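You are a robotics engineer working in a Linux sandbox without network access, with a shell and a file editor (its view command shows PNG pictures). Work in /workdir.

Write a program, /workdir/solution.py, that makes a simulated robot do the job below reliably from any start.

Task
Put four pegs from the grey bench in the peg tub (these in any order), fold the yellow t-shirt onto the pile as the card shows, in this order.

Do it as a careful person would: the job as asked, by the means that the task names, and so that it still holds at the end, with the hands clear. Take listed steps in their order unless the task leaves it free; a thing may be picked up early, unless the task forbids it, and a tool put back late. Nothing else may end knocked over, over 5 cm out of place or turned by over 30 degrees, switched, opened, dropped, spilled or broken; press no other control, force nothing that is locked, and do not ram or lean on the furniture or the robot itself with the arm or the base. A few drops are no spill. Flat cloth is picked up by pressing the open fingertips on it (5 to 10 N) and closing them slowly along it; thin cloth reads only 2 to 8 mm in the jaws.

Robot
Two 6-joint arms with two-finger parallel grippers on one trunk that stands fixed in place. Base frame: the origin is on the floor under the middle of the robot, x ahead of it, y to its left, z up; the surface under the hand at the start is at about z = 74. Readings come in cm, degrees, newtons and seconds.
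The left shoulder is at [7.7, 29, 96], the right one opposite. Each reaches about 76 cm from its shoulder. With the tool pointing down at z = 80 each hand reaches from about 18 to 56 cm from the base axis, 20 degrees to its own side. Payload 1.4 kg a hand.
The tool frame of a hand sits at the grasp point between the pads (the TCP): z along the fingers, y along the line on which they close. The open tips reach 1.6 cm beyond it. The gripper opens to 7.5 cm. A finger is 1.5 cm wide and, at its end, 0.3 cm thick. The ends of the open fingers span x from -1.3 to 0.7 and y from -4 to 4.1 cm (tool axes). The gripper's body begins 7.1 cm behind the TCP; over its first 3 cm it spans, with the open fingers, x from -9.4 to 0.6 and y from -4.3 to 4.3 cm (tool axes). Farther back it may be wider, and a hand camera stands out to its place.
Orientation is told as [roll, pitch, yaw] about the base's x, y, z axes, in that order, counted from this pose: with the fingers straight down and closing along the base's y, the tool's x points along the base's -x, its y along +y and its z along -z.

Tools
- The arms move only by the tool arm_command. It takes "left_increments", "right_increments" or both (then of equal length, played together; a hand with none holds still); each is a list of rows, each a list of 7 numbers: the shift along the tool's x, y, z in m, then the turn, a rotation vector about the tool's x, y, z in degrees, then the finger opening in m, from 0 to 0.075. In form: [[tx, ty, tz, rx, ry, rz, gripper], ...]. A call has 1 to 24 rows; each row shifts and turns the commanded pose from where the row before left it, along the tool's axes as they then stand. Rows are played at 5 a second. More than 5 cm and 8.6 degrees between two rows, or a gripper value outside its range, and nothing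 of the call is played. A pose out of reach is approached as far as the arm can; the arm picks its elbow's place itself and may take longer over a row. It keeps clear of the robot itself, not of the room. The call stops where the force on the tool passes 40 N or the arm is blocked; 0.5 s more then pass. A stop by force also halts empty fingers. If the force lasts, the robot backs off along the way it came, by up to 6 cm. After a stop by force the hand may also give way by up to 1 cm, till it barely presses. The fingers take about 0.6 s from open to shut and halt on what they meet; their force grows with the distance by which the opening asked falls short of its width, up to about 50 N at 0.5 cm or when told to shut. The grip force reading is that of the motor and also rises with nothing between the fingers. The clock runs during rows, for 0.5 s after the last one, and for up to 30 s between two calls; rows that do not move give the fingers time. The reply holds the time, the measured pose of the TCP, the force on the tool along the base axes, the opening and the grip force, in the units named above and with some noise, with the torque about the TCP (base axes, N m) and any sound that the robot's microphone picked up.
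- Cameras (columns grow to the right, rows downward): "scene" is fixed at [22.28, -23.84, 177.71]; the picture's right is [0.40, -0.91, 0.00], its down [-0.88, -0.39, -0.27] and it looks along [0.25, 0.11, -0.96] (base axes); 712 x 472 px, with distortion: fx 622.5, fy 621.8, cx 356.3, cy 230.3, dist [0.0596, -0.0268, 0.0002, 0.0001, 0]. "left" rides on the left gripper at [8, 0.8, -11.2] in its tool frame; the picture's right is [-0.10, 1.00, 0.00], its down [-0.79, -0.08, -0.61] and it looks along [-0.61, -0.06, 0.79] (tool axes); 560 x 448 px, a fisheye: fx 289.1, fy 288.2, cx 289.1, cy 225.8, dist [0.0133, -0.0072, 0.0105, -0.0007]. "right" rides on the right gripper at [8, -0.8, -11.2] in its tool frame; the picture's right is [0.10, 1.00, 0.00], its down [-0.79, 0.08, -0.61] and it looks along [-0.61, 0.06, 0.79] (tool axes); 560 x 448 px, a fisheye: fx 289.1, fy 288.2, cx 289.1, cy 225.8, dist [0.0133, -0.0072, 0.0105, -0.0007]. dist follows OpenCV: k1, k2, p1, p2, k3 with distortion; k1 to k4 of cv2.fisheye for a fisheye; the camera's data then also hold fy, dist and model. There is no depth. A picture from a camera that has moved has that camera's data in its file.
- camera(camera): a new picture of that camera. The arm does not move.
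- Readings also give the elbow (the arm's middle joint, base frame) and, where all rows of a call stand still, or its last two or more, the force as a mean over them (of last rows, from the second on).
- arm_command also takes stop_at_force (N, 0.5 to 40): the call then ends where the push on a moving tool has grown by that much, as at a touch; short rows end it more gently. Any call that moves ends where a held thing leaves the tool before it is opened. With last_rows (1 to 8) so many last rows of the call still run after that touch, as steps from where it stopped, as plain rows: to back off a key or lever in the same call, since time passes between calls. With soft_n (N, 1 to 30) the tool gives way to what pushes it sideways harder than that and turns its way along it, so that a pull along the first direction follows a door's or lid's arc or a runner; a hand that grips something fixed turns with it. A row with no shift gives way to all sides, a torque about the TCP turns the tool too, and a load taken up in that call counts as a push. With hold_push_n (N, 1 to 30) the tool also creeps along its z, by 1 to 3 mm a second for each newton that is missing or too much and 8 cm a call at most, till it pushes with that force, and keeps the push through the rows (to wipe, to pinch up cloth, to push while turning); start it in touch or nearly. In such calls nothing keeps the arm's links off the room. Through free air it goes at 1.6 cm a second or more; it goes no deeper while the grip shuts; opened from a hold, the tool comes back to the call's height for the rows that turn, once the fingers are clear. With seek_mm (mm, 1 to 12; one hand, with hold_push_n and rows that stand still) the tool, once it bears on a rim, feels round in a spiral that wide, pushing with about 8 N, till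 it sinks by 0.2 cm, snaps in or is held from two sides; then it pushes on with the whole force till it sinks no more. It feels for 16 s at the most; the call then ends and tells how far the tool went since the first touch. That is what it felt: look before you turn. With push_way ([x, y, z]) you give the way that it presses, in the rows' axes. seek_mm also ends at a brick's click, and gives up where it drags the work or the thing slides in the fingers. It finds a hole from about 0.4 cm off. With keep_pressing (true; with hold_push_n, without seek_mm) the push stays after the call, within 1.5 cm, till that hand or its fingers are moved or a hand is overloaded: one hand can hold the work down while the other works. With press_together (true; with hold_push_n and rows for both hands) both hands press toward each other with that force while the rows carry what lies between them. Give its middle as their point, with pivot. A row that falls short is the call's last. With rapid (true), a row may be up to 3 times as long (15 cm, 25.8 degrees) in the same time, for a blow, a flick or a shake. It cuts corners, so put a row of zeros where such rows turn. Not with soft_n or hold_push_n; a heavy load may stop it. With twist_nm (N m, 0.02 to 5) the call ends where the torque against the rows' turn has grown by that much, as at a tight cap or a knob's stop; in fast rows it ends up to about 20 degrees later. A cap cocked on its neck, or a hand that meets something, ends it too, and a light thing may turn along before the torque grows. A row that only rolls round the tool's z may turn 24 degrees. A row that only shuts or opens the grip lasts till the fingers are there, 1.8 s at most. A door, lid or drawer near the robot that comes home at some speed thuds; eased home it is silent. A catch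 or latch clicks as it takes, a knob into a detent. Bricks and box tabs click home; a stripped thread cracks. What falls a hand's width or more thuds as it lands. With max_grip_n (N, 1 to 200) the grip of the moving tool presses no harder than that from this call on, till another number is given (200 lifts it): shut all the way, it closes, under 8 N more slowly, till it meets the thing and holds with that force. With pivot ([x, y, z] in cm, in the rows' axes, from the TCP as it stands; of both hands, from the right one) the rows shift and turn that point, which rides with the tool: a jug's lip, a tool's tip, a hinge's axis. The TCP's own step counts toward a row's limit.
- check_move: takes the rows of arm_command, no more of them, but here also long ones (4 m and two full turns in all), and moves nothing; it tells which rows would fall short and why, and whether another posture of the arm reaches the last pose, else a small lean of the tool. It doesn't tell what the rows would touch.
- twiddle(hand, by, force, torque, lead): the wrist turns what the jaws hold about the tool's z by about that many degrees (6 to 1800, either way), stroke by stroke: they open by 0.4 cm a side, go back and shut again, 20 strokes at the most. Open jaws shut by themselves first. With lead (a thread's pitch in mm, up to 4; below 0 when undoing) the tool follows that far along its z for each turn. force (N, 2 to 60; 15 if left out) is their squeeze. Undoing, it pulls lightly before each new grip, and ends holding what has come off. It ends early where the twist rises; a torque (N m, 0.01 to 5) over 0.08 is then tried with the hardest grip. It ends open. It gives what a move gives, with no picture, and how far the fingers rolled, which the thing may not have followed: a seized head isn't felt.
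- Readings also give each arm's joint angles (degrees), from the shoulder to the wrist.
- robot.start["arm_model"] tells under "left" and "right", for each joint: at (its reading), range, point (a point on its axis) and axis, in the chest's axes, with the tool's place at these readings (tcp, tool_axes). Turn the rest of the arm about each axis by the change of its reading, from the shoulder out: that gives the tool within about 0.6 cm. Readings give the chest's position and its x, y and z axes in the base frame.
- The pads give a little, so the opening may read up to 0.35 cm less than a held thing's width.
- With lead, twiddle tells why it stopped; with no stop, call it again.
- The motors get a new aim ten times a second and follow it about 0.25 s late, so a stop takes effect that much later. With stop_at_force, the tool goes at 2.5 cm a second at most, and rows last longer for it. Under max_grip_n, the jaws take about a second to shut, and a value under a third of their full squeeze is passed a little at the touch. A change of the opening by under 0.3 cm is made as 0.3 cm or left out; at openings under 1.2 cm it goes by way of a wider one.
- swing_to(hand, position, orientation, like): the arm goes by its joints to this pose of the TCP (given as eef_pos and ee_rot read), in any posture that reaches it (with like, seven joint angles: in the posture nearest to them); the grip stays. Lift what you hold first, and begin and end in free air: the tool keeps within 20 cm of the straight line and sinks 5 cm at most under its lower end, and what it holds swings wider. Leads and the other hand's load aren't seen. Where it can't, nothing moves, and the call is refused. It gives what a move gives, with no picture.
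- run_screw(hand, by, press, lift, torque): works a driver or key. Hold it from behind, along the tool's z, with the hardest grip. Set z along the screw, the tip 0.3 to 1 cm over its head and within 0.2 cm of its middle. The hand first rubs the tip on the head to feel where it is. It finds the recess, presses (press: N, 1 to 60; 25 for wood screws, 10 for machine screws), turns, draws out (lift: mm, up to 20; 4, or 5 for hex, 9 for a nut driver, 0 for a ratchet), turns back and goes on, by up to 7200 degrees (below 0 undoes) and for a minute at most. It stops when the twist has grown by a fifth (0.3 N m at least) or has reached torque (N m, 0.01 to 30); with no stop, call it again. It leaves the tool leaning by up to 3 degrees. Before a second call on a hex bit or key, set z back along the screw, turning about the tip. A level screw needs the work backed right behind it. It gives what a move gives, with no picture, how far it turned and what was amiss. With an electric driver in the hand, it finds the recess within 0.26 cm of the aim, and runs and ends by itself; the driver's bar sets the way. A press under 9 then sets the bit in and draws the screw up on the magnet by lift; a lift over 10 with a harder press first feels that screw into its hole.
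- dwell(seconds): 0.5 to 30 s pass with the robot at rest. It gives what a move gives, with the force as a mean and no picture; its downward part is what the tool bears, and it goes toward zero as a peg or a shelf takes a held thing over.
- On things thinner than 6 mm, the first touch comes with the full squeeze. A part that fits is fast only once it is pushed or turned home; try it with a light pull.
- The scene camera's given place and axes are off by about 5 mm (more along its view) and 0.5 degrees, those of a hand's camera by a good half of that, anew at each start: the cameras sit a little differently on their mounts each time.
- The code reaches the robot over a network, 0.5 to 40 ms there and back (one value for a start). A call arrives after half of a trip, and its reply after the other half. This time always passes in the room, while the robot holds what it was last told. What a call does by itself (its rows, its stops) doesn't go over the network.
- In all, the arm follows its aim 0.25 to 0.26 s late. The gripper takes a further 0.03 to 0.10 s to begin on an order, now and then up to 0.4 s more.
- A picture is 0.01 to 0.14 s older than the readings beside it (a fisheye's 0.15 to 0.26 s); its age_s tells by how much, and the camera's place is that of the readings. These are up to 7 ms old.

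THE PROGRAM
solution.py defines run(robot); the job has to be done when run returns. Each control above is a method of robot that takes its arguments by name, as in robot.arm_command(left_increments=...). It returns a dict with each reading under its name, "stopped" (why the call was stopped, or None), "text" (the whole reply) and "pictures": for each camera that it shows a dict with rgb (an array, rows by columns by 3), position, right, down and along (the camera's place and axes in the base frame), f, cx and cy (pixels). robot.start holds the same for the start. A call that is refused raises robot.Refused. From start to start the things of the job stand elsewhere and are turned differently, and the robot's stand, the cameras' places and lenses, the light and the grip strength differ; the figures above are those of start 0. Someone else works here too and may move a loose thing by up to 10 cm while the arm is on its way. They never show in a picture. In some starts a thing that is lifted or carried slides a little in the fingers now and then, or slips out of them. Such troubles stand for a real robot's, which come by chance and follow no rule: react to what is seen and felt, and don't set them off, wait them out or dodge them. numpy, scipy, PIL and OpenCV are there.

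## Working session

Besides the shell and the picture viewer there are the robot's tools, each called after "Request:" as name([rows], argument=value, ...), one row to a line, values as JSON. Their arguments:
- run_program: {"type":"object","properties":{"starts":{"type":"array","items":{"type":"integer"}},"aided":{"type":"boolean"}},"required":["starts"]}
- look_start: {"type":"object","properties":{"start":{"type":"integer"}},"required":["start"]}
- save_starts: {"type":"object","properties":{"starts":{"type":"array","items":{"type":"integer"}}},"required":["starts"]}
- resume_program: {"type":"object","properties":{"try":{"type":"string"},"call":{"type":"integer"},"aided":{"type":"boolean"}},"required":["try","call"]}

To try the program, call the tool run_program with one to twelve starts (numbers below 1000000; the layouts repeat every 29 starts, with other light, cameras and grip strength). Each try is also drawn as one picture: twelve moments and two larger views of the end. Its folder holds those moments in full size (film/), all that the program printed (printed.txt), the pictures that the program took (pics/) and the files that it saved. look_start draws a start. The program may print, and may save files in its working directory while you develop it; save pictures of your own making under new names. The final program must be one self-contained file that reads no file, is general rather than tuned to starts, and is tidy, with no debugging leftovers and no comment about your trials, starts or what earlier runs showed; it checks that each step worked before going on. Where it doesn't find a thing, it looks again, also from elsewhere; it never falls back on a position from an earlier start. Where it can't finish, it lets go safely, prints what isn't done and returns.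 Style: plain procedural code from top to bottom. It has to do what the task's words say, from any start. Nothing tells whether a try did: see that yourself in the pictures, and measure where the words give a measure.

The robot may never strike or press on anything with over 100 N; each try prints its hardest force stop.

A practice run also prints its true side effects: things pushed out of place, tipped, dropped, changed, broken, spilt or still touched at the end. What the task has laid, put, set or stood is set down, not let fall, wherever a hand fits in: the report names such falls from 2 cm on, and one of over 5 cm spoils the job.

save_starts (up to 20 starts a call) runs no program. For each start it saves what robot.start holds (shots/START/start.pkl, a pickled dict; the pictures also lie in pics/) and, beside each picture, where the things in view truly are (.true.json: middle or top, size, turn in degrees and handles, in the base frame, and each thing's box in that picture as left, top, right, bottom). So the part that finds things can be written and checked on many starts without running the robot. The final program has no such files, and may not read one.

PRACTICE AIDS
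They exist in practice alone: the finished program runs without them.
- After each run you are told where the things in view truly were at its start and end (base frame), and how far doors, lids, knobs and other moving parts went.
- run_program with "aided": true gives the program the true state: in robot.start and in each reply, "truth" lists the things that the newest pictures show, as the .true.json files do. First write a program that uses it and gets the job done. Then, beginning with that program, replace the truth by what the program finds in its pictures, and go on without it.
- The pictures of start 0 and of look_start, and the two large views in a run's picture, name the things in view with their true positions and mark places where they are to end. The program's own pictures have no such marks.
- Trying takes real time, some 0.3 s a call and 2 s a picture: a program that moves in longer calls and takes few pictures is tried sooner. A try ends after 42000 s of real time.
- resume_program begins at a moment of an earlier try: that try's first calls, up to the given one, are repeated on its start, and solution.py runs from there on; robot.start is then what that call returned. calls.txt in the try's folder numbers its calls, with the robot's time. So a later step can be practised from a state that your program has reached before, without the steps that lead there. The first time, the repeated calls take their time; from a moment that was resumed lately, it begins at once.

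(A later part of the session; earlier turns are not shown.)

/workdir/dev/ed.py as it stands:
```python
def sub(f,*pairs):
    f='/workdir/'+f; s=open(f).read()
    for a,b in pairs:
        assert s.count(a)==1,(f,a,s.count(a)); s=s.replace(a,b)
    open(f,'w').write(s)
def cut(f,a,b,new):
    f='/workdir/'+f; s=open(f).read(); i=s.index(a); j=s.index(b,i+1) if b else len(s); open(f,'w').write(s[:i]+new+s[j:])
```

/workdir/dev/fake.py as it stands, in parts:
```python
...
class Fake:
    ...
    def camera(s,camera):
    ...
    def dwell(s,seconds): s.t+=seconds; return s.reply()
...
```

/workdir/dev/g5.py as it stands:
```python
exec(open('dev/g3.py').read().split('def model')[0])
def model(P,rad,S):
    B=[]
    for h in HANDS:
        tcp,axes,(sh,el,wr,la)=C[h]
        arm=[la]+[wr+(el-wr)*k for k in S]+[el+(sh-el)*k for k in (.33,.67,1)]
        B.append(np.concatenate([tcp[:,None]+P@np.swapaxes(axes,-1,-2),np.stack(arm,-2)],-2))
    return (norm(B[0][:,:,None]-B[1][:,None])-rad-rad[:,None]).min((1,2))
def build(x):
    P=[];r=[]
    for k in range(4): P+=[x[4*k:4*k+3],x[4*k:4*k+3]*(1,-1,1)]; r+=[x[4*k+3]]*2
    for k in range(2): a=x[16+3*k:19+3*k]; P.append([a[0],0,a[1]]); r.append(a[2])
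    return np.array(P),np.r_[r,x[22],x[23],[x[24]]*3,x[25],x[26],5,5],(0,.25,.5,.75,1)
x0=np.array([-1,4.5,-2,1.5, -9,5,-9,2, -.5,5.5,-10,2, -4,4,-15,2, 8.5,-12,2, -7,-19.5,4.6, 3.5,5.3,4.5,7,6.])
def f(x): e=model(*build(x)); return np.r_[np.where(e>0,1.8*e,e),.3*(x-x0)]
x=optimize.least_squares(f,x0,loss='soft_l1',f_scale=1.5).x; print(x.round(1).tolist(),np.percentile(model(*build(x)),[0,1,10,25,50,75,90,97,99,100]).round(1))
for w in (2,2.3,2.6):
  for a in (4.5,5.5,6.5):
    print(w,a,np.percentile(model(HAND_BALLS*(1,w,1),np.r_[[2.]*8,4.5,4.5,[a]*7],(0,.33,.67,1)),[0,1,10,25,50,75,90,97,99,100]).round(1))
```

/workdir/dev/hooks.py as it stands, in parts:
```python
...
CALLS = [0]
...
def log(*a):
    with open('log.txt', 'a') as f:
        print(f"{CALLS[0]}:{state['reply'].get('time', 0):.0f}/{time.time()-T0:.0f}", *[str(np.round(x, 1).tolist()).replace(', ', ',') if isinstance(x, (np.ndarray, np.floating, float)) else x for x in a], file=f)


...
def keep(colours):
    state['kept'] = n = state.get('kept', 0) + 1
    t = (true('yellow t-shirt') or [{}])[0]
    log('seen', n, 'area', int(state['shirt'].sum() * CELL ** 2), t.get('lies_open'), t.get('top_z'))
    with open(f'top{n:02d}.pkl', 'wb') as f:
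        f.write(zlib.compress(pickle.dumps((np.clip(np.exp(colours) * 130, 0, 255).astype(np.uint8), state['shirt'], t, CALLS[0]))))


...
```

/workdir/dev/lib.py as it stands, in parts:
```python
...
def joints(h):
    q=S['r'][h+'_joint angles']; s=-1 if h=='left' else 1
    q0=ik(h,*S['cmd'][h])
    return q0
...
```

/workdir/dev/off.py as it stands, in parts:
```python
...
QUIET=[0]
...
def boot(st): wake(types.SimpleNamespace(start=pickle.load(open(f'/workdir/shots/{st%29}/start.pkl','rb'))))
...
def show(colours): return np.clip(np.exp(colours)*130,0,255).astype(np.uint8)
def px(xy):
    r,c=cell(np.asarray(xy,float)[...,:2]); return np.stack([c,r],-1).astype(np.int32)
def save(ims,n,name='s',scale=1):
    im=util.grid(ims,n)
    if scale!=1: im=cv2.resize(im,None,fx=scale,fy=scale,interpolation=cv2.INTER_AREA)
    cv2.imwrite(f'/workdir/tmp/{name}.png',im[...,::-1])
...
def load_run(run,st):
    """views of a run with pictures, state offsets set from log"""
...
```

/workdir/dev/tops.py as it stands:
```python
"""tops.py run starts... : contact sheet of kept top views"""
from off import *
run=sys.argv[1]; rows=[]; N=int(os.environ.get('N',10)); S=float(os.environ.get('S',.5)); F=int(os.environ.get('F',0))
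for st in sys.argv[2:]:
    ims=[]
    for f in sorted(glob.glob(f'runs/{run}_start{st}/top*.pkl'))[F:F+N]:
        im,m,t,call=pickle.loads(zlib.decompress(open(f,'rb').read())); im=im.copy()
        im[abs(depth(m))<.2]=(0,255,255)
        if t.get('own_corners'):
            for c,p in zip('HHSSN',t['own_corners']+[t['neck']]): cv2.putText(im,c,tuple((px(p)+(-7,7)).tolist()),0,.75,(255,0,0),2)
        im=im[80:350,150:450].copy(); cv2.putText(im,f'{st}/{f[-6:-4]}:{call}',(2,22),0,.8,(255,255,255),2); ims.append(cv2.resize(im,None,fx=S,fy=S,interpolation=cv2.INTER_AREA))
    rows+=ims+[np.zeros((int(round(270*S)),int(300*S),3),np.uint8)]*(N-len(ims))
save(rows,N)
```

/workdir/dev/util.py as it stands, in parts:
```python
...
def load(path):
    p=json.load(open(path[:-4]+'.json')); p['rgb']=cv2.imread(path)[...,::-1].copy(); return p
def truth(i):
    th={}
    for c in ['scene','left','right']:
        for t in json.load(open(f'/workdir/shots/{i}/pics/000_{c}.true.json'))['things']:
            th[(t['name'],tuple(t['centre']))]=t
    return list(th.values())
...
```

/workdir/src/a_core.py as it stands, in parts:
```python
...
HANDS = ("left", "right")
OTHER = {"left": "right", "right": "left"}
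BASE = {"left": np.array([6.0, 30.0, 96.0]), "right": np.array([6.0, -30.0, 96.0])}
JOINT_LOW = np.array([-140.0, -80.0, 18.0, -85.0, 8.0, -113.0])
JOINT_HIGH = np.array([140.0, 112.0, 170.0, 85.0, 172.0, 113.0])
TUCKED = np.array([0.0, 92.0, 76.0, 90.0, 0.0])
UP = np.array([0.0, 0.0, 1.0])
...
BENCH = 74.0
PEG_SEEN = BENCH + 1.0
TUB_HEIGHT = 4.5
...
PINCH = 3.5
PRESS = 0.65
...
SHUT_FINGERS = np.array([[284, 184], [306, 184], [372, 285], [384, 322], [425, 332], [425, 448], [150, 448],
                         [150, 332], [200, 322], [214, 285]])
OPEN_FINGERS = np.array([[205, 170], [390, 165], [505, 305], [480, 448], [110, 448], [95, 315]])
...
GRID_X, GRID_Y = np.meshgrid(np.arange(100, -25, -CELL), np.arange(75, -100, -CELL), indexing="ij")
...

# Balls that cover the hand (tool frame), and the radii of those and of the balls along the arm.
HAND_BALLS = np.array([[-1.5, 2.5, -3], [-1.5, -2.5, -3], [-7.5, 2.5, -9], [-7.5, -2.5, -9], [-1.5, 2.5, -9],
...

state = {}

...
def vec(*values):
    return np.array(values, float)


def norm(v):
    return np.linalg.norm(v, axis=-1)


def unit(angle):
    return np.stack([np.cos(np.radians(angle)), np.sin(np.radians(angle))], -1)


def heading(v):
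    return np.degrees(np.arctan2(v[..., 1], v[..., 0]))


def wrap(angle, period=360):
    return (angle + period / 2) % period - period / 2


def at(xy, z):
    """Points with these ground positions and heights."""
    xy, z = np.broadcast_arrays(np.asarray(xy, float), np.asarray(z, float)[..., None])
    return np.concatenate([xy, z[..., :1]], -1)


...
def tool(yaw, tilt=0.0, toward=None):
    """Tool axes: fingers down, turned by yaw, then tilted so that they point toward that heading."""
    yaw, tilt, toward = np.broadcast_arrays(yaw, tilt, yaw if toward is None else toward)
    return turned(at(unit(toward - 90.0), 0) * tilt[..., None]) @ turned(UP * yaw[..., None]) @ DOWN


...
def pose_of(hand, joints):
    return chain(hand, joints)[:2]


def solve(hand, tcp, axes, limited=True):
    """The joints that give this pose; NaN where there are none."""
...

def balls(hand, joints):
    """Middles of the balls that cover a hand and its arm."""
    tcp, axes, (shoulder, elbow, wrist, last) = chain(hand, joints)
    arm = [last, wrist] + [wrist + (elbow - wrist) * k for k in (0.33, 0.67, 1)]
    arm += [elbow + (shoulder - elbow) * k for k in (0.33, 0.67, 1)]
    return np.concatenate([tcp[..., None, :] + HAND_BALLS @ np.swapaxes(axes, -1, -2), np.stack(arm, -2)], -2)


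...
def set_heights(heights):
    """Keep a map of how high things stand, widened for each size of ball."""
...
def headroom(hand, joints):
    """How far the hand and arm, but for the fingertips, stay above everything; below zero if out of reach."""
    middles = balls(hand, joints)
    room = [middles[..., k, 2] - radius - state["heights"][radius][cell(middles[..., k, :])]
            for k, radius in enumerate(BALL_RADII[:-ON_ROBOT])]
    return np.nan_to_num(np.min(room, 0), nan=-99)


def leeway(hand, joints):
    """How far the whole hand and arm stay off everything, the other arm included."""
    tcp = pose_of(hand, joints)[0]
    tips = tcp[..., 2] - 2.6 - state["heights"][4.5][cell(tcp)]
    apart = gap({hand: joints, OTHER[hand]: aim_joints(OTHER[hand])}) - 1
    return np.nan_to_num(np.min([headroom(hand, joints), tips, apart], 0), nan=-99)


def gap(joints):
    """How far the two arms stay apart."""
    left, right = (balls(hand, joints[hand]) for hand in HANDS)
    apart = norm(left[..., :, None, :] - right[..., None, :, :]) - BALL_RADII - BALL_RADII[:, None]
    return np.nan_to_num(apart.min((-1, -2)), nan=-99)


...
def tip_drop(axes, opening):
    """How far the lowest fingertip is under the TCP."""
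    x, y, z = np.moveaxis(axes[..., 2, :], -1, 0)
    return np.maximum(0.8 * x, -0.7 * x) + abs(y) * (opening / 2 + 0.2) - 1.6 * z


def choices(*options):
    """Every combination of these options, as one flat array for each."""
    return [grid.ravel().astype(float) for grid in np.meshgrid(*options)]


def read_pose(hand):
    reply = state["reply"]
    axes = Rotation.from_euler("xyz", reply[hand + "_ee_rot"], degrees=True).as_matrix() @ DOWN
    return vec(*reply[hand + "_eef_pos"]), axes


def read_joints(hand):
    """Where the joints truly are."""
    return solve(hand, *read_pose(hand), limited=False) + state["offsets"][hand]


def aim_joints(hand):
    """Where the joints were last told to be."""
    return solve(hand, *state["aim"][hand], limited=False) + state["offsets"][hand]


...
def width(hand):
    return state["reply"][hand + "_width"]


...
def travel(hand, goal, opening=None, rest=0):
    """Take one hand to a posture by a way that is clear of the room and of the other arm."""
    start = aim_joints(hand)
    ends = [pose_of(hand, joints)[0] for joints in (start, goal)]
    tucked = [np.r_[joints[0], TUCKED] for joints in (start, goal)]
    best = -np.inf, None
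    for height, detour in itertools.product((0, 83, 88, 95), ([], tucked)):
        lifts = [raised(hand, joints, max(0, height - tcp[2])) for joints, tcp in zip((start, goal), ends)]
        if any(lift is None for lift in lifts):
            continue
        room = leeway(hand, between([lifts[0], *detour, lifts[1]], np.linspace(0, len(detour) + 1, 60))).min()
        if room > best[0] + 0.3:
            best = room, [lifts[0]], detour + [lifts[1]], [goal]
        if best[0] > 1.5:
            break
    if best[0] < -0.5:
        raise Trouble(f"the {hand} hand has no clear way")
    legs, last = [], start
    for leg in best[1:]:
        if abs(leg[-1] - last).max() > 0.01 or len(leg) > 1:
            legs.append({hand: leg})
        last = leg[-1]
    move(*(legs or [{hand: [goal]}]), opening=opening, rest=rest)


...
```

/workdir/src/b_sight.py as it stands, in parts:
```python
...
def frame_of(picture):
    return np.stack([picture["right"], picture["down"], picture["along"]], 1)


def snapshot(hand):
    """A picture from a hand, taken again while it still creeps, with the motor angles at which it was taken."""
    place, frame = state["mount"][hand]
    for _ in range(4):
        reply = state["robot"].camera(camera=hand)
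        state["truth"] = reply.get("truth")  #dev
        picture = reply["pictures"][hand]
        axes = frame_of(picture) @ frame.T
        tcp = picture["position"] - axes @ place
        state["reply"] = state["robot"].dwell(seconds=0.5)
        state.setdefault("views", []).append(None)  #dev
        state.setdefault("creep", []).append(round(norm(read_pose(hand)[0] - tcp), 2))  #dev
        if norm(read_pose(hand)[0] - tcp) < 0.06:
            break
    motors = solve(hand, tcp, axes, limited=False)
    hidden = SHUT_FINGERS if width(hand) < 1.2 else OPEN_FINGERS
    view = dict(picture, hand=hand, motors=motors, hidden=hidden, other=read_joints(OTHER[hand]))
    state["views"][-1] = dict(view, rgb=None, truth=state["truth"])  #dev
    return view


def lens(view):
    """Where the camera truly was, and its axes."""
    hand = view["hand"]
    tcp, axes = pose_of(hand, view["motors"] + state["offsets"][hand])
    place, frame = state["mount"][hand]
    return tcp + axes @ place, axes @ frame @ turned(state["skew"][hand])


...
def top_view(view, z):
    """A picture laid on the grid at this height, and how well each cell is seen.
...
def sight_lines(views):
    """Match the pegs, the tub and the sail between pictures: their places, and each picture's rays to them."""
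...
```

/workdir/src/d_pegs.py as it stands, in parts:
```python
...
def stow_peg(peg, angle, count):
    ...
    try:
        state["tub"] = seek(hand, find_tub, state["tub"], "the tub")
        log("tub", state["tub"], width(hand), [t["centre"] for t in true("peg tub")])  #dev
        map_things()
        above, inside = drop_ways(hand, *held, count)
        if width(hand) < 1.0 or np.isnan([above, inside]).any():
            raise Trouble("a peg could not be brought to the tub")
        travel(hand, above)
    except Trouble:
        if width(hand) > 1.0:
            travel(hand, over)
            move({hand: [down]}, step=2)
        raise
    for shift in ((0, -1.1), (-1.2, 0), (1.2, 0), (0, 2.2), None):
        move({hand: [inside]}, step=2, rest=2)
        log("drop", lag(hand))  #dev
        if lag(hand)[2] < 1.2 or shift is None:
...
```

```bash
cd /workdir; cat > dev/cl.py <<'E'
"""compact cloth log: cl.py run starts"""
import sys,re
for st in sys.argv[2:]:
    t=open(f'/workdir/runs/{sys.argv[1]}_start{st}/log.txt').read().split('checkpoint pegs')[-1]; out=f'== {st}'
    for l in t.split('\n'):
        m=re.match(r'(\d+):\d+/(\d+) (.*)',l)
        if not m:
            if 'Error' in l or 'Trouble:' in l: out+=' '+l[-70:]
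            continue
        s=m[3]
        if s.startswith('seen'): out+=f'\n{s.split()[1]}@{m[1]}/{m[2]} a{s.split()[3]}'
        elif not re.match('press|span|creep|STOP|lay two 40 |hem 0|Traceback|pile|carry',s): out+=' | '+re.sub(r'(\.\d)\d+',r'\1',s)[:75]
    print(out)
E
python3 dev/cl.py 016 0 6 13 21 28; N=5 S=1 python3 dev/tops.py 016 0 6 13 21
```

```text
== 0
1@348/394 a310 | lay one right [54.8,-41.5] [47.0,5.8] -90.0 -0.7 | shut 0.2
2@372/545 a411 | shut 0.8 0.3 | lay two 33.9 [31.0,1.2] 0.0 10.6
3@401/808 a555 | shut 0.3 0.4 | lay two 31.3 [31.0,1.2] 0.0 10.5
4@444/1053 a1008 | lay two 40.7 [31.0,1.2] 0.0 10.6 | shut 0.3 0.4 | lay two 49.9 [31.0,1.2] 0.0 10.8
5@481/1305 a576 | shut 0.3 0.8 | lay two 35.9 [31.0,1.2] 0.0 10.6
6@509/1624 a392 | shut 0.3 0.8 | lay two 41.9 [31.0,1.2] 0.0 10.4
7@535/1951 a325 | shut 0.6 0.2 | lay two 25.6 [31.0,1.2] 0.0 10.7
8@598/2251 a795 | hem 1.7 | by hem False 178.0 | turn hem [43.8,0.0] -80.0 [11.8,2.1,0.0] 6.3 | shut 0.3 0.9
9@626/2537 a635 | shut 0.7 0.6 | trouble a move fell short <run_path>.Trouble: a move fell short
== 6
1@380/462 a294 | lay one right [51.1,-6.2] [42.5,27.8] -80.0 0.0 | shut 0.3
2@404/627 a389 | shut 0.6 0.4 | lay two 31.0 [29.2,13.8] -15.0 6.7 | trouble a move fell short
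3@427/1080 a479 | lay one left [26.8,1.0] [48.8,-1.5] 90.0 -0.4 | shut 0.7
4@459/1296 a460 | lay two 41.5 [64.2,9.0] 175.0 6.7 | shut 0.4 0.2 | lay two 50.0 [64.2,9.0] 175.0 5.1
5@505/1542 a863 | by hem False 108.8 | turn hem [44.5,-2.2] 75.0 [-11.6,3.1,0.0] 3.5 | shut 0.3 0.3
6@545/1754 a732 | shut 0.2 0.1 | trouble a move fell short <run_path>.Trouble: a move fell short
== 13
1@421/490 a302 | lay one right [59.1,-27.6] [40.8,26.8] -90.0 -0.6 | shut 0.6
2@439/748 a366 | shut 0.8 0.6 | lay two 28.5 [25.2,-2.8] 0.0 0.1
3@474/1240 a406 | shut 0.4 0.8 | lay two 32.3 [25.2,-2.8] 0.0 0.0
4@521/1584 a768 | by hem False 178.0 | turn hem [40.2,-3.2] -75.0 [11.6,3.1,0.0] 0.6 | shut 0.7 0.7
5@546/1849 a468 | trouble the hem's corners are out of reach
6@569/1872 a470 | by hem False 104.9 | turn hem [40.2,-3.2] -75.0 [11.6,3.1,0.0] 0.6 | shut 0.2 0.3
7@599/2019 a525 | trouble a move fell short
8@619/2040 a519 | lay one right [53.7,-12.3] [40.8,26.8] -90.0 -0.6 | shut 0.3
9@651/2244 a499 | shut 0.4 0.4 | lay two 43.4 [26.8,4.5] -5.0 0.2
10@681/2493 a539 | shut 0.4 0.7 | lay two 39.0 [25.2,-2.8] 0.0 0.2
11@719/2759 a619 | shut 0.4 0.5 | lay two 42.0 [26.8,4.5] -5.0 0.2
12@766/3037 a752 | shut 0.4 0.4 | lay two 43.3 [26.8,4.5] -5.0 0.2
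13@798/3228 a450 | shut 0.4 0.7 | lay two 44.1 [26.8,4.5] -5.0 0.2
14@830/3503 a560 | trouble a move fell short <run_path>.Trouble: the shirt could not be spread
== 21
1@354/435 a318 | lay one right [49.1,-44.6] [50.0,-58.0] 90.0 -0.3 | shut 0.2
2@373/568 a445 | shut 0.2 0.3 | lay two 45.3 [57.8,-27.0] 185.0 11.1
3@412/784 a657 | shut 0.2 0.4 | lay two 45.4 [57.8,-27.0] 185.0 11.1
4@448/1031 a892 | shut 0.5 0.3 | lay two 50.7 [63.0,-8.5] 180.0 11.4
5@505/1293 a678 | shut 0.3 0.4 | lay two 41.7 [57.8,-27.0] 185.0 10.3
6@546/1510 a858 | by hem False 107.6 | turn hem [36.5,-8.0] 75.0 [-11.6,3.1,0.0] 13.4 | shut 0.2 0.3
7@582/1695 a664 | trouble stopped in row 16 (right hand): the arm was blocked (forearm on the
8@610/1727 a626 | hem 2.0 | by hem False -108.7 | turn hem [36.5,-8.0] 75.0 [-11.6,3.1,0.0] 13.4 | shut 0.6 0.3
9@645/1987 a644 | shut 0.2 0.4 | trouble stopped in row 8 (left hand): the arm was blocked (forearm on the o <run_path>.Trouble: a move fell short
== 28
1@440/478 a290 | lay one left [54.0,10.0] [45.2,34.5] -95.0 -0.1 | shut 0.6
2@466/696 a420 | shut 0.6 0.2 | lay two 36.2 [32.5,5.0] -5.0 20.0
3@498/1032 a387 | trouble a move fell short
4@532/1070 a377 | lay one right [31.7,-9.3] [38.5,30.5] -60.0 9.7 | shut 0.5
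5@567/1304 a552 | shut 0.5 0.3 | lay two 41.6 [32.5,5.0] -5.0 20.5
6@609/1617 a487 | shut 0.3 0.3 | lay two 36.6 [32.5,5.0] -5.0 19.9
7@680/1926 a890 | shut 0.3 0.4 | lay two 45.7 [32.5,5.0] -5.0 22.5
8@736/2207 a876 | shut 0.8 0.2 | lay two 44.5 [32.5,5.0] -5.0 21.5
9@775/2495 a451 | shut 0.4 0.3 | lay two 40.1 [32.5,5.0] -5.0 20.2
10@809/2767 a538 | shut 0.4 0.4 | lay two 41.9 [32.5,5.0] -5.0 20.7
11@846/3012 a300 | trouble a move fell short
12@869/3039 a299 | lay one right [32.0,-13.9] [38.5,30.5] -60.0 9.7 | shut 0.4 <run_path>.Trouble: the shirt could not be spread
```

View /workdir/tmp/s.png

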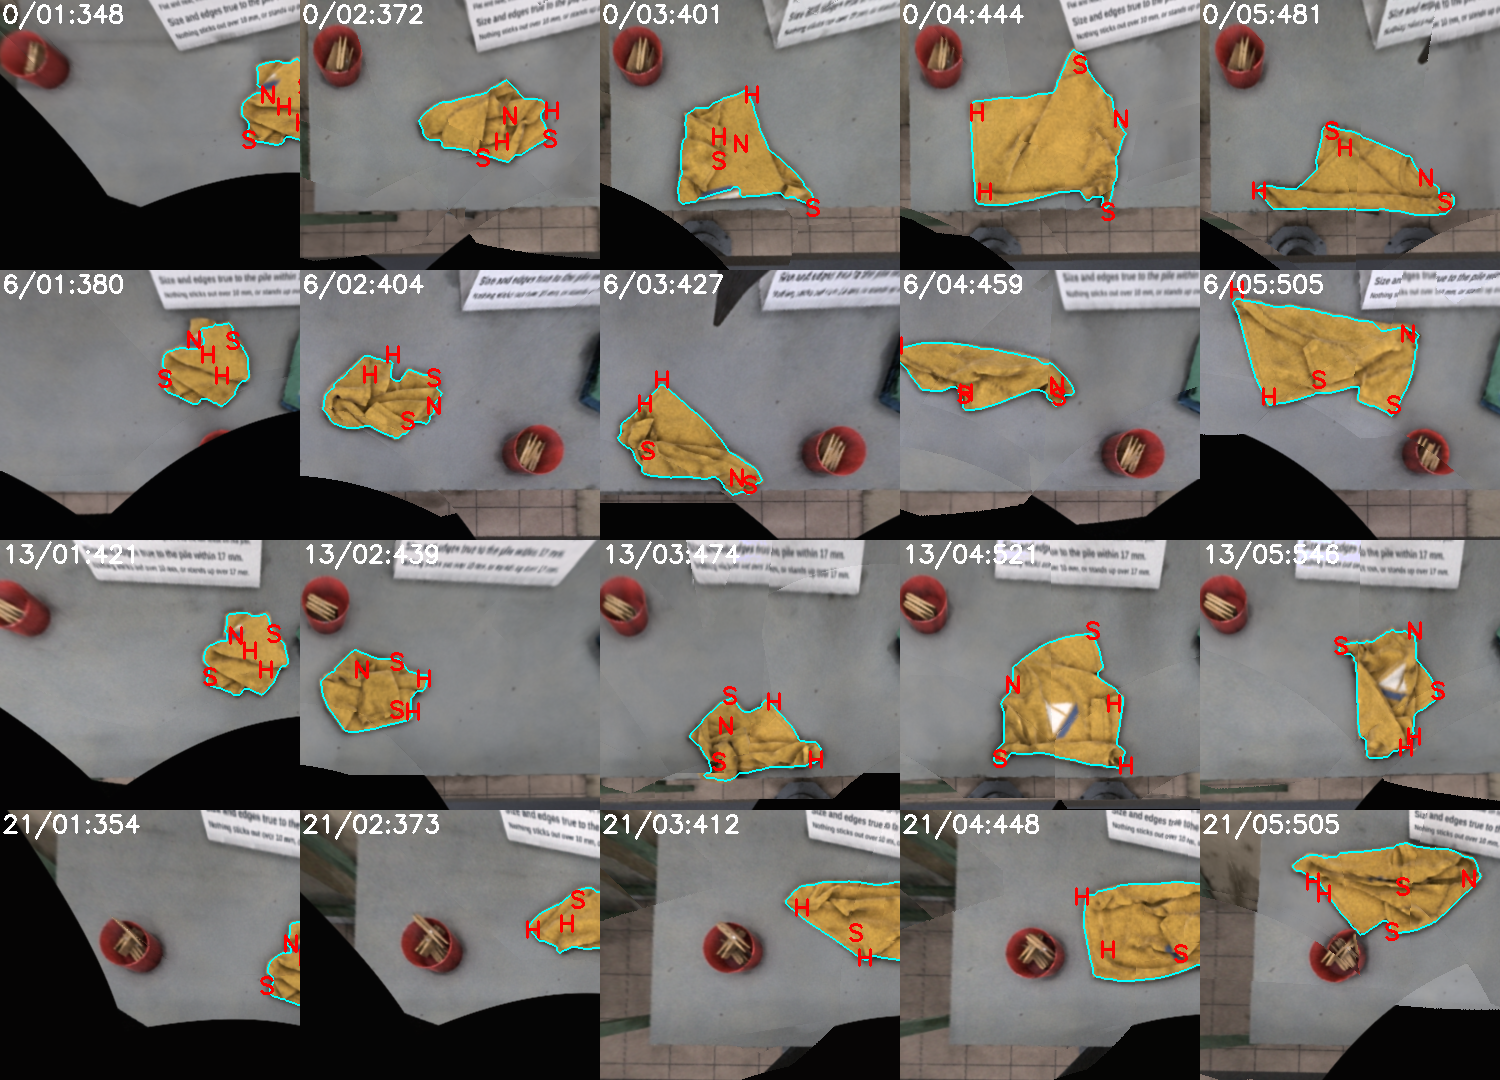

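```bash
cd /workdir
python3 - <<'E'
import sys; sys.path.insert(0,'dev')
from off import *
names=set()
for i in range(29):
    T=util.truth(i); names|={t['name'] for t in T}
    g=lambda n:[t for t in T if n in t['name']]
    p=(g('green') or g('pile') or g('blue') or [None])[0]; s=f'{i:2d} '
    if p:
        c=np.array(p['centre'][:2]); h=p['yaw']+90; f=c+11*unit(h); n=c-11*unit(h); B=BASE['right'][:2]
        s+=f"pile {c.round().astype(int).tolist()} h{wrap(h):.0f} rfar {norm(f-B):.0f} rnear {norm(n-B):.0f} brg {heading(f-B)-h:.0f},{heading(n-B)-h:.0f}"
    for n in ('tub','yellow','card'):
        s+=f" {n[:3]} "+str([np.round(t['centre'][:2]).astype(int).tolist()+([int(t['yaw'])] if n=='card' else []) for t in g(n)][:1])[1:-1]
    print(s.replace(', ',','))
print(names)
E
```

```text
 0  tub [60,7] yel [53,-34] car 
 1  tub [53,-13] yel [56,-35] car 
 2  tub [55,8] yel [50,-30] car 
 3  tub [60,28] yel [49,-7] car [74,-4,-80]
 4 pile [8,-68] h-49 rfar 47 rnear 30 brg -30,-51 tub [61,-28] yel [28,-56] car 
 5  tub [67,2] yel [65,-28] car 
 6  tub [69,16] yel [58,-15] car 
 7 pile [34,-41] h0 rfar 41 rnear 20 brg -15,-32 tub [45,29] yel [44,-10] car 
 8  tub [47,24] yel [48,-22] car 
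 9 pile [45,-58] h-3 rfar 58 rnear 39 brg -27,-41 tub [35,-13] yel [45,-34] car 
10  tub [38,17] yel [44,-28] car [69,-14,-90]
11  tub [55,13] yel [44,-6] car 
12  tub [68,4] yel [53,-33] car 
13  tub [53,20] yel [52,-25] car 
14  tub [63,18] yel [45,-20] car 
15  tub [61,19] yel [54,-19] car 
16 pile [3,-69] h-45 rfar 47 rnear 33 brg -40,-65 tub [62,-24] yel [34,-45] car [44,-73,-125]
17  tub [49,-4] yel [52,-31] car 
18  tub [59,19] yel [57,-10] car 
19  tub [49,1] yel [50,-28] car 
20  tub [56,3] yel [53,-21] car 
21  tub [44,3] yel [43,-39] car 
22  tub [42,1] yel [55,-30] car 
23  tub [44,16] yel [48,-28] car 
24  tub [56,18] yel [57,-26] car 
25  tub [64,15] yel [51,-14] car 
26  tub [61,7] yel [58,-26] car 
27 pile [6,-70] h-40 rfar 48 rnear 34 brg -40,-64 tub [65,-31] yel [29,-53] car 
28 pile [49,-29] h-4 rfar 54 rnear 32 brg 4,7 tub [55,43] yel [58,1] car 
{'peg tub', 'peg', 'folding card', 'folded green t-shirt', 'folded blue t-shirt', 'yellow t-shirt'}
```

```bash
cd /workdir; python3 - <<'E'
import sys; sys.path.insert(0,'dev')
from off import *
QUIET[0]=1
V=load_run('016',2); ims=[]
for v in V:
    if 452<v['call']<482:
        c,q=top_view(v,BENCH+.4); im=show(c)*(q>0)[...,None]; im=im[80:350,150:450].copy(); cv2.putText(im,f"{v['call']}{v['hand'][0]}",(2,22),0,.8,(255,255,255),2); ims.append(im)
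        print(v['call'],v['hand'],v['motors'].round(),lens(v)[0].round(),v['age_s'])
save(ims,5)
print([(j['range']) for j in pickle.load(open('shots/0/start.pkl','rb'))['arm_model']['right']['joints']] if 0 else str(pickle.load(open('shots/0/start.pkl','rb'))['arm_model']['right'])[:900])
E
tail -1 runs/016_start2/log.txt | cut -c1-600
```

```text
455 right [22. -2. 81. 85. 91. -1.] [ 21. -24. 117.] 0.167
464 right [34. 17. 59. 83. 91. -1.] [ 27. -16. 116.] 0.196
468 right [11. -0. 99. 81. 91. -0.] [ 21. -27. 111.] 0.176
{'at': [17.3, 14.97, 0.0, 89.25, 76.09, 89.71, 17.03], 'range': [[-148.0, 173.0], [-88.0, 118.0], [0.0, 0.0], [2.0, 175.0], [-88.0, 88.0], [2.0, 178.0], [-118.0, 118.0]], 'point': [[6.0, -30.0, -4.09], [7.91, -29.4, 0.0], [7.91, -29.4, 0.0], [14.42, -27.37, 25.5], [38.5, -19.87, 25.3], [42.24, -18.71, 17.88], [38.44, -19.88, 14.37]], 'axis': [[0.0, 0.0, 1.0], [-0.2974, 0.9548, 0.0], [0.0, 0.0, 0.0], [-0.2974, 0.9548, 0.0], [-0.2974, 0.9548, 0.0], [-0.9548, -0.2974, 0.0055], [-0.0068, 0.0031, -1.0]], 'slides': [False, False, False, False, False, False, False], 'tcp': [33.95, -19.86, 1.3], 'tool_axes': [[-1.0, -0.0047, 0.0067], [-0.0047, 1.0, 0.0031], [-0.0068, 0.0031, -1.0]]}
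778:956/2688 creep 0.1 0.1 0.1 0.1 0.1 0.1 0.1 0.1 0.1 0.1 0.1 0.1 0.1 0.1 0.1 0.1 0.0 0.1 0.1 0.2 0.0 0.2 0.0 0.2 0.0 0.1 0.0 0.1 0.1 0.0 0.0 0.1 0.0 0.1 0.1 0.1 0.1 0.1 0.0 0.1 0.1 0.1 0.1 0.1 0.1 0.1 0.1 0.1 0.1 0.1 0.1 0.1 0.1 0.1 0.1 0.0 0.1 0.1 0.1 0.1 0.1 0.1 0.1 0.1 0.1 0.1 0.1 0.1 0.0 0.1 0.1 0.1 0.1 0.2 0.2 0.2 0.2 0.2 0.2 0.2 0.2 0.1 0.1 0.1 0.1 0.1 0.0 0.1 0.0 0.2 0.0 0.0 0.0 0.0 0.4 0.2 0.0 0.2 0.2 0.1 0.1 0.1 0.1 0.0 0.2 0.1 0.1 0.1 0.0 0.2 0.0 0.2 0.0 0.0 0.1 0.1 0.1 0.1 0.1 0.1 0.1 0.1 0.0 0.1 0.0 0.1 0.1 0.1 0.1 0.0 0.1 0.1 0.1 0.1 0.1 0.1 0.0 0.1 0.1 0.0 0.1 0.1 0.1 0.1 0.4 0
```

View /workdir/tmp/s.png

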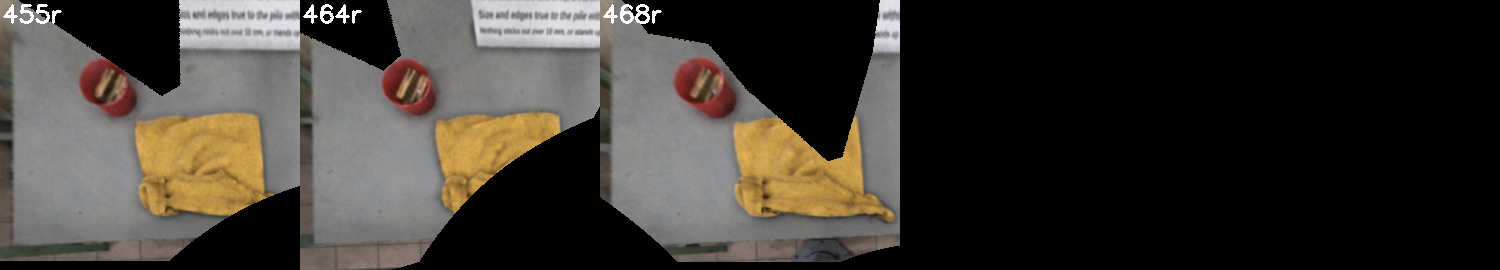

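```bash
cd /workdir; python3 - <<'E'
import sys; sys.path.insert(0,'dev')
from off import *
QUIET[0]=1
V=load_run('016',2); ims=[]
for v in V:
    t=[x for x in v['truth'] or [] if 'yellow' in x['name']]
    if t and t[0].get('lies_open',0)>.78 and len(ims)<10:
        c,q=top_view(v,BENCH+.4); im=show(c)*(q>0)[...,None].astype(np.uint8)
        for p in t[0]['own_corners']+[t[0]['neck']]: cv2.circle(im,tuple(px(p).tolist()),3,(255,0,0),-1)
        im=im[80:350,150:450].copy(); cv2.putText(im,f"{v['call']}{v['hand'][0]}",(2,22),0,.8,(255,255,255),2); ims.append(im)
        print(v['call'],v['hand'],v['motors'].round(),lens(v)[0].round(),v['age_s'])
save(ims,5)
E
```

```text
489 left [-37.  12.  65.  78.  87.  -2.] [ 26.  18. 117.] 0.218
492 left [-42. -11.  90.  81.  87.  -3.] [ 15.  23. 117.] 0.206
495 left [-36.  14.  64.  67.  87.  -1.] [ 30.  16. 115.] 0.219
506 right [ 30.  23.  53.  78.  92. -49.] [ 40. -21. 116.] 0.172
510 left [-26.  28.  45.  72.  86.  47.] [ 43.  26. 116.] 0.196
514 right [21. -2. 81. 85. 91. -0.] [ 21. -24. 117.] 0.19
524 right [25. 28. 46. 75. 91. -1.] [ 35. -16. 114.] 0.185
528 left [-38.  19.  55.  81.  87.  -2.] [ 28.  16. 116.] 0.216
532 right [28. 25. 49. 80. 91. -1.] [ 32. -16. 115.] 0.187
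536 left [-26.  12.  68.  60.  87.  -2.] [ 33.  20. 114.] 0.208
```

View /workdir/tmp/s.png

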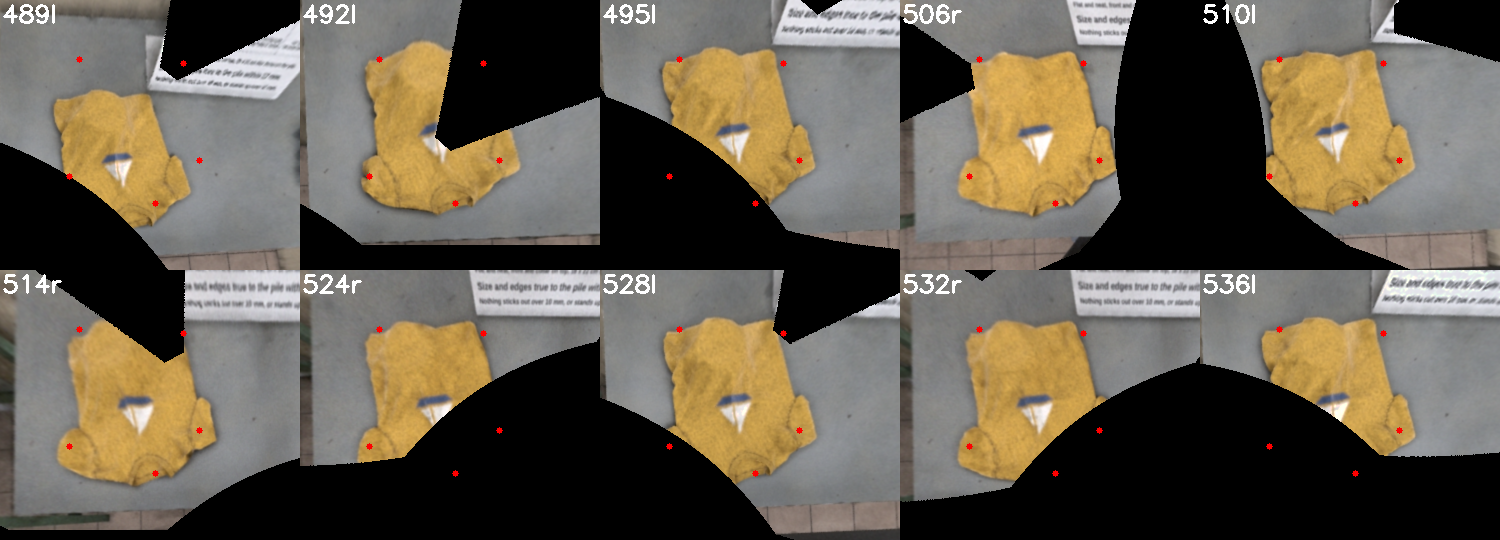

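```bash
cd /workdir; cat > dev/c5.py <<'E'
from off import *
QUIET[0]=1
for st in map(int,sys.argv[1:]):
    V=load_run('016',st); cur={h:state['offsets'][h].copy() for h in HANDS}
    n=int(re.search(r'calibrated (\d+)',open(f'runs/016_start{st}/log.txt').read())[1])
    for h in HANDS: state['offsets'][h]=np.zeros(6); state['skew'][h]=np.zeros(3)
    first=[v for v in V if (v['truth'] is not None)][:29]
    marks,lines=sight_lines(first)
    blur=np.where(marks[:,2]==BENCH+TUB_HEIGHT/2,.024,.008); usual=np.r_[0,TUCKED]
    def run(sd,soft):
        def misfit(guess):
            for hand,e in zip(HANDS,guess[:18].reshape(2,9)): state['offsets'][hand],state['skew'][hand]=e[:6].copy(),e[6:].copy()
            places=guess[18:].reshape(-1,3)
            m=[guess[:18]/np.tile([sd]*6+[.5,.2,.2],2),(places-marks)[:,2]/np.where(marks[:,2]==PEG_SEEN,.02,.5)]
            for hand in HANDS:
                d=(pose_of(hand,usual+state['offsets'][hand])[0]-pose_of(hand,usual)[0])/.7; m.append(d/(1+soft*d@d/4)**.4)
            for view,rays,which in lines:
                place,frame=lens(view); rays=rays@frame.T
                miss=place+rays*(places[which,2:]-place[2])/rays[:,2:]-places[which]
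                miss=miss[:,:2]/(blur[which]*norm(rays)**2/-rays[:,2])[:,None]
                m.append((miss/(1+norm(miss)[:,None]**2/6)**.4).ravel())
            return np.concatenate(m)
        f=optimize.least_squares(misfit,np.r_[np.zeros(18),marks.ravel()],max_nfev=60); misfit(f.x)
        out=[]
        for h,s in zip(HANDS,(1,-1)):
            for r,t in ((35,0),(60,28)):
                q=solve(h,at(BASE[h][:2]+r*unit(-15*s),76),tool(-15*s,t),limited=False)
                out.append((pose_of(h,q-cur[h]+state['offsets'][h])[0]-pose_of(h,q)[0]).round(1).tolist())
        print(st,sd,soft,round(f.cost),f.x[:6].round(1),str(out).replace(', ',','))
    run(2.5,0); run(2.5,1); run(4,1)
E
python3 dev/c5.py 2 9 12; for s in 0 2 6 8 12 13 21 28; do echo $s $(grep -A1 -E 'lay (one|two 40)|by hem' runs/016_start$s/log.txt | grep press | sed 's/.*press//; s/\[[-0-9.]*,[-0-9.]*,//g; s/\]//g' | tr '\n' ';'); done
```

```text
2 2.5 0 26 [ 4.3  3.3 -1.5  7.5  1.5  0.2] [[0.0,-0.0,0.1],[0.0,-0.1,0.2],[-0.0,-0.1,0.0],[0.1,-0.2,0.1]]
2 2.5 1 18 [4.6 1.8 0.5 6.8 1.5 0.1] [[-0.5,0.3,0.3],[-0.0,0.2,0.6],[0.0,0.2,0.1],[0.0,0.3,0.2]]
2 4 1 14 [ 4.5  2.9 -1.   7.8  1.4 -0.1] [[-0.3,0.2,0.2],[-0.1,0.2,0.2],[0.1,0.2,0.1],[0.0,0.3,0.1]]
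9 2.5 0 30 [-0.9 -0.1  0.6 -3.3  1.7  0.2] [[0.0,-0.0,0.0],[-0.0,-0.0,-0.0],[0.1,0.0,0.1],[0.0,-0.0,0.1]]
9 2.5 1 28 [-1.4  0.8 -0.4 -3.2  1.7  0.2] [[0.3,-0.4,-0.2],[-0.1,-0.5,-0.4],[-0.1,-0.3,0.1],[-0.0,-0.4,0.0]]
9 4 1 24 [-1.5  0.9 -0.5 -3.4  1.7  0.3] [[0.3,-0.5,-0.3],[-0.0,-0.6,-0.4],[0.1,-0.3,0.1],[-0.0,-0.5,-0.1]]
12 2.5 0 17 [ 2.1  2.  -2.2  2.5  1.8  0.4] [[0.0,0.0,0.0],[0.0,0.1,0.0],[0.0,0.1,0.1],[0.0,0.1,0.1]]
12 2.5 1 16 [ 2.2  2.1 -2.2  2.6  1.8  0.4] [[0.0,0.1,-0.0],[0.0,0.2,-0.0],[0.1,0.1,0.0],[0.0,0.1,0.1]]
12 4 1 14 [ 2.3  2.4 -2.8  3.   1.8  0.4] [[0.1,0.1,0.0],[0.0,0.2,-0.1],[0.2,0.1,0.0],[0.1,0.2,0.0]]
0 0.8; 0.5 0.3; 0.3 0.4; 0.4 0.5; 0.3 0.3; 0.4 0.4; 0.3 0.3;
2 0.6; 0.5 0.2; 0.2 0.4; 1.6; 0.2; 2.6 0.1; 0.3; 0.4 0.3; 0.2;
6 0.8; 1.0 0.3; 0.8;
8 0.7; 0.7; 0.6 0.7; 0.6 0.2; 0.5 0.2; 0.6; 0.6 0.4; 0.6 0.7; 0.5 0.5;
12 0.7; 0.8 0.2; 0.3; 0.5 0.2; 0.1 0.2; 0.2 0.2; 0.0; 0.3 0.6; 0.2 0.5; 0.4 0.4; 0.4 0.4;
13 0.7; 1.0 0.3; 0.5 0.6; 0.3; 0.7 0.3; 0.5 0.4; 0.6 0.2; 0.5 0.4; 0.5 0.4;
21 0.6; 0.5 0.3; 0.2 0.1; 0.6 0.5; 0.4 0.2;
28 0.7; 0.8 0.4; 0.2; 0.6 0.2; 0.5 0.3; 0.6 0.2; 0.4 0.2; 0.5 0.2; 0.5 0.2; 0.4;
```

```bash
cd /workdir
python3 - <<'E'
import sys; sys.path.insert(0,'dev')
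from ed import *
cut('src/a_core.py','# Balls that cover the hand','state = {}','''# Balls that cover the hand (tool frame) and the arm as they are, and as the robot keeps them off its other arm.
HAND_BALLS = np.array([[-1.5, 2.5, -3], [-1.5, -2.5, -3], [-7.5, 2.5, -9], [-7.5, -2.5, -9], [-1.5, 2.5, -9],
                       [-1.5, -2.5, -9], [8.3, 0, -11.6], [3.5, 0, -12], [-4.45, 0, -13]])
BALL_RADII = np.array([2.0] * 8 + [4.5] * 10)
ZONE_BALLS = np.array([[-1, 4.8, -1.2], [-1, -4.8, -1.2], [-9.6, 6.4, -8.9], [-9.6, -6.4, -8.9], [-0.6, 6.7, -10.4],
                       [-0.6, -6.7, -10.4], [-4.4, 3.6, -17.8], [-4.4, -3.6, -17.8], [8.9, 0, -13], [-8.4, 0, -19.8]])
ZONE_RADII = np.array([1.5, 1.5, 1.6, 1.6, 1.3, 1.3, 3.2, 3.2, 1.9, 4.6, 2.9, 5.7, 4.8, 4.8, 4.8, 9, 6, 5, 5])
ON_ROBOT = 3

''')
sub('src/a_core.py',
("def balls(hand, joints):","def balls(hand, joints, cover=HAND_BALLS):"),
("for k in (0.33, 0.67, 1)]\n    arm +=","for k in (0.25, 0.5, 0.75, 1)]\n    arm +="),
("tcp[..., None, :] + HAND_BALLS @","tcp[..., None, :] + cover @"),
('''    """How far the two arms stay apart."""
    left, right = (balls(hand, joints[hand]) for hand in HANDS)
    apart = norm(left[..., :, None, :] - right[..., None, :, :]) - BALL_RADII - BALL_RADII[:, None]
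    return np.nan_to_num(apart.min((-1, -2)), nan=-99)
''','''    """How far the two arms stay apart, both truly and by their motors' readings."""
    gaps = []
    for read in (0, 1):
        left, right = (balls(hand, joints[hand] - read * state["offsets"][hand], ZONE_BALLS) for hand in HANDS)
        apart = norm(left[..., :, None, :] - right[..., None, :, :]) - ZONE_RADII - ZONE_RADII[:, None]
        gaps.append(apart.min((-1, -2)) + 2 * (1 - read))
    return np.nan_to_num(np.minimum(*gaps), nan=-99)
'''),
("aim_joints(OTHER[hand])}) - 1\n","aim_joints(OTHER[hand])}) - 2.5\n"),
("    if best[0] < -0.5:\n","    if best[0] < min(0, gap({hand: start, OTHER[hand]: aim_joints(OTHER[hand])}) - 2.5) - 0.5:\n"),
("JOINT_LOW = np.array([-140.0, -80.0, 18.0, -85.0, 8.0, -113.0])","JOINT_LOW = np.array([-140.0, -80.0, 18.0, -85.0, 8.0, -115.0])"),
("172.0, 113.0])","172.0, 115.0])"))
cut('src/b_sight.py','def snapshot','def lens','''def snapshot(hand):
    """A picture from a hand once it has come to rest, with the motor angles at which it was taken."""
    for _ in range(8):
        before = read_pose(hand)[0]
        state["reply"] = state["robot"].dwell(seconds=0.5)
        if norm(read_pose(hand)[0] - before) < 0.08:
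            break
    reply = state["robot"].camera(camera=hand)
    state["truth"] = reply.get("truth")  #dev
    picture = reply["pictures"][hand]
    place, frame = state["mount"][hand]
    axes = frame_of(picture) @ frame.T
    motors = solve(hand, picture["position"] - axes @ place, axes, limited=False)
    hidden = SHUT_FINGERS if width(hand) < 1.2 else OPEN_FINGERS
    view = dict(picture, hand=hand, motors=motors, hidden=hidden, other=read_joints(OTHER[hand]))
    state.setdefault("views", []).append(dict(view, rgb=None, truth=state["truth"], ncall=CALLS[0]))  #dev
    return view


''')
E
cat > dev/k1.py <<'E'
from off import *
boot(0); set_heights(np.full(GRID_X.shape,BENCH))
def options(hand,xy,yaw,shifts=()):
    turn,lean=choices(np.arange(-180,180,15),np.arange(-45,53,4.)); axes=tool(yaw+turn,lean)
    tcp=at(xy-1.6*axes[:,:2,2],BENCH+tip_drop(axes,PINCH))
    ways=np.stack([solve(hand,tcp+s,axes) for s in (3.5*UP,-PRESS*UP,*shifts)],1); ok=headroom(hand,ways).min(1)>-.5
    return turn[ok],lean[ok],ways[ok]
def pair(name,P,S=((),()),fussy=.2):
    (t1,l1,w1),(t2,l2,w2)=[options(h,vec(*p),0,s) for h,p,s in zip(HANDS,P,S)]
    if not len(t1) or not len(t2): print(name,'none',len(t1),len(t2)); return
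    c=(fussy*abs(wrap(t1,180))+.7*abs(l1))[:,None]+fussy*abs(wrap(t2,180))+.7*abs(l2); I,J=np.unravel_index(np.argsort(c.ravel())[:6000],c.shape)
    g=np.concatenate([gap({'left':w1[i],'right':w2[j]}).min(1) for i,j in zip(np.array_split(I,12),np.array_split(J,12))]); out=[]
    for m in (1,2.5,4):
        k=(g>m).argmax()
        if g[k]>m: out.append((t1[I[k]],l1[I[k]],t2[J[k]],l2[J[k]],round(g[k],1)))
    print(name,np.array(out).tolist())
if __name__=='__main__':
  for x,y in ((66,0),(66,8),(62,12)):
    for s in (1,-1):
        far,near=(x-4,y+s*13.7),(x-34,y+s*16.7); Sf=(vec(0,-4.7*s,3.5),vec(0,-9*s,.5)); Sn=(vec(0,-7.7*s,6),vec(0,-15*s,.5))
        pair(f'side {x},{y},{s}',(far,near) if s>0 else (near,far),(Sf,Sn) if s>0 else (Sn,Sf))
    for b in (7,8.2): pair(f'hem far {b}',((x-2,y+b),(x-2,y-b))); pair(f'hem near {b}',((x-41,y+b),(x-41,y-b)))
  for xy in ((45,8),(45,0),(42,-10)):
    t,l,w=options('right',vec(*xy),0); print(xy,{int(a):(l[t==a].min(),l[t==a].max()) for a in (-90,-75,-60,60,75,90) if (t==a).any()})
  for xy,h in (((38,-60),-10),((52,-69),10),((23,-41),0),((38,-29),-4),((38,-72),0)):
    t,l,w=options('right',vec(*xy),h); print(xy,[int(a) for a in sorted(set(t[abs(l)<6]))])
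E
python3 dev/k1.py | sed 's/np.float64//g; s/\.0\b//g'
```

```text
side 66,0,1 [[0, 31, -60, -13, 1.1], [-15, 35, -60, -17, 3.2], [-15, 35, -60, -21, 4.3]]
side 66,0,-1 [[60, -13, 0, 31, 1.1], [60, -17, 15, 35, 3.2], [60, -21, 15, 35, 4.3]]
hem far 7 [[-30, 39, 0, 35, 1.4], [0, 35, 60, 39, 2.5], [-15, 35, 45, 51, 4.3]]
hem near 7 [[0, -9, -45, -1, 1.6], [60, -1, 0, -9, 3.2], [0, -9, -60, -5, 4]]
hem far 8.2 [[0, 35, 15, 39, 1.3], [0, 35, 30, 39, 2.7], [-45, 43, 0, 35, 4]]
hem near 8.2 [[15, -9, 0, -9, 1.6], [0, -9, -30, -5, 2.7], [45, -5, 0, -9, 4.4]]
side 66,8,1 [[0, 23, 45, 51, 1.3], [0, 31, 45, 51, 2.8], [0, 35, 60, 51, 4.6]]
side 66,8,-1 [[30, -1, 45, 39, 1.4], [45, -1, 45, 39, 2.6], [60, -9, 30, 39, 4.3]]
hem far 7 [[0, 27, 0, 47, 1.5], [-15, 27, 30, 47, 2.7], [0, 27, 60, 51, 4.1]]
hem near 7 [[0, -9, -45, -1, 1.6], [0, -9, -60, -1, 3.2], [0, -9, -60, -5, 4]]
hem far 8.2 [[0, 27, 0, 43, 1.8], [0, 27, 15, 39, 2.7], [-15, 27, 30, 47, 4.3]]
hem near 8.2 [[0, -9, -15, -9, 1.6], [0, -9, -30, -5, 2.7], [45, -5, 0, -9, 4.4]]
side 62,12,1 [[0, 19, 120, 51, 2.4], [0, 23, 120, 51, 3], [0, 23, 105, 51, 4.1]]
side 62,12,-1 [[0, 3, 45, 35, 1.4], [30, -1, 45, 35, 2.9], [60, -1, 30, 35, 4.1]]
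hem far 7 [[0, 19, 0, 43, 1.5], [105, -5, 45, 39, 2.6], [105, -5, 60, 39, 4.1]]
hem near 7 [[75, -1, 0, -25, 2.4], [75, -1, 0, -29, 2.6], [60, -13, 0, -25, 4.5]]
hem far 8.2 [[0, 15, 0, 39, 2.5], [0, 15, 0, 39, 2.5], [0, 15, 45, 47, 4.3]]
hem near 8.2 [[75, -1, 75, 3, 1.1], [75, -1, 0, -25, 4.7], [75, -1, 0, -25, 4.7]]
(45, 8) {-75: ((-45), (-1)), -60: ((-41), (-13)), 60: ((15), (51)), 75: ((15), (51)), 90: ((19), (51))}
(45, 0) {-75: ((-45), (15)), -60: ((-45), (35)), 60: ((3), (51)), 75: ((3), (51)), 90: ((-1), (51))}
(42, -10) {-90: ((-45), (3)), -75: ((-45), (31)), -60: ((-45), (51)), 60: ((-17), (51)), 75: ((-21), (51)), 90: ((-29), (51))}
(38, -60) [-150, -135, -120, -105, -90, -75, -60, -45, -30, -15, 0, 15, 30, 45, 60, 75]
(52, -69) []
(23, -41) [-105, -90, -75, -60, 60, 75, 90]
(38, -29) [-105, -90, -75, -60, -45, -30, -15, 0, 15, 30, 45, 60, 75, 90, 105, 120]
(38, -72) [-165, -150, 45, 60]
```

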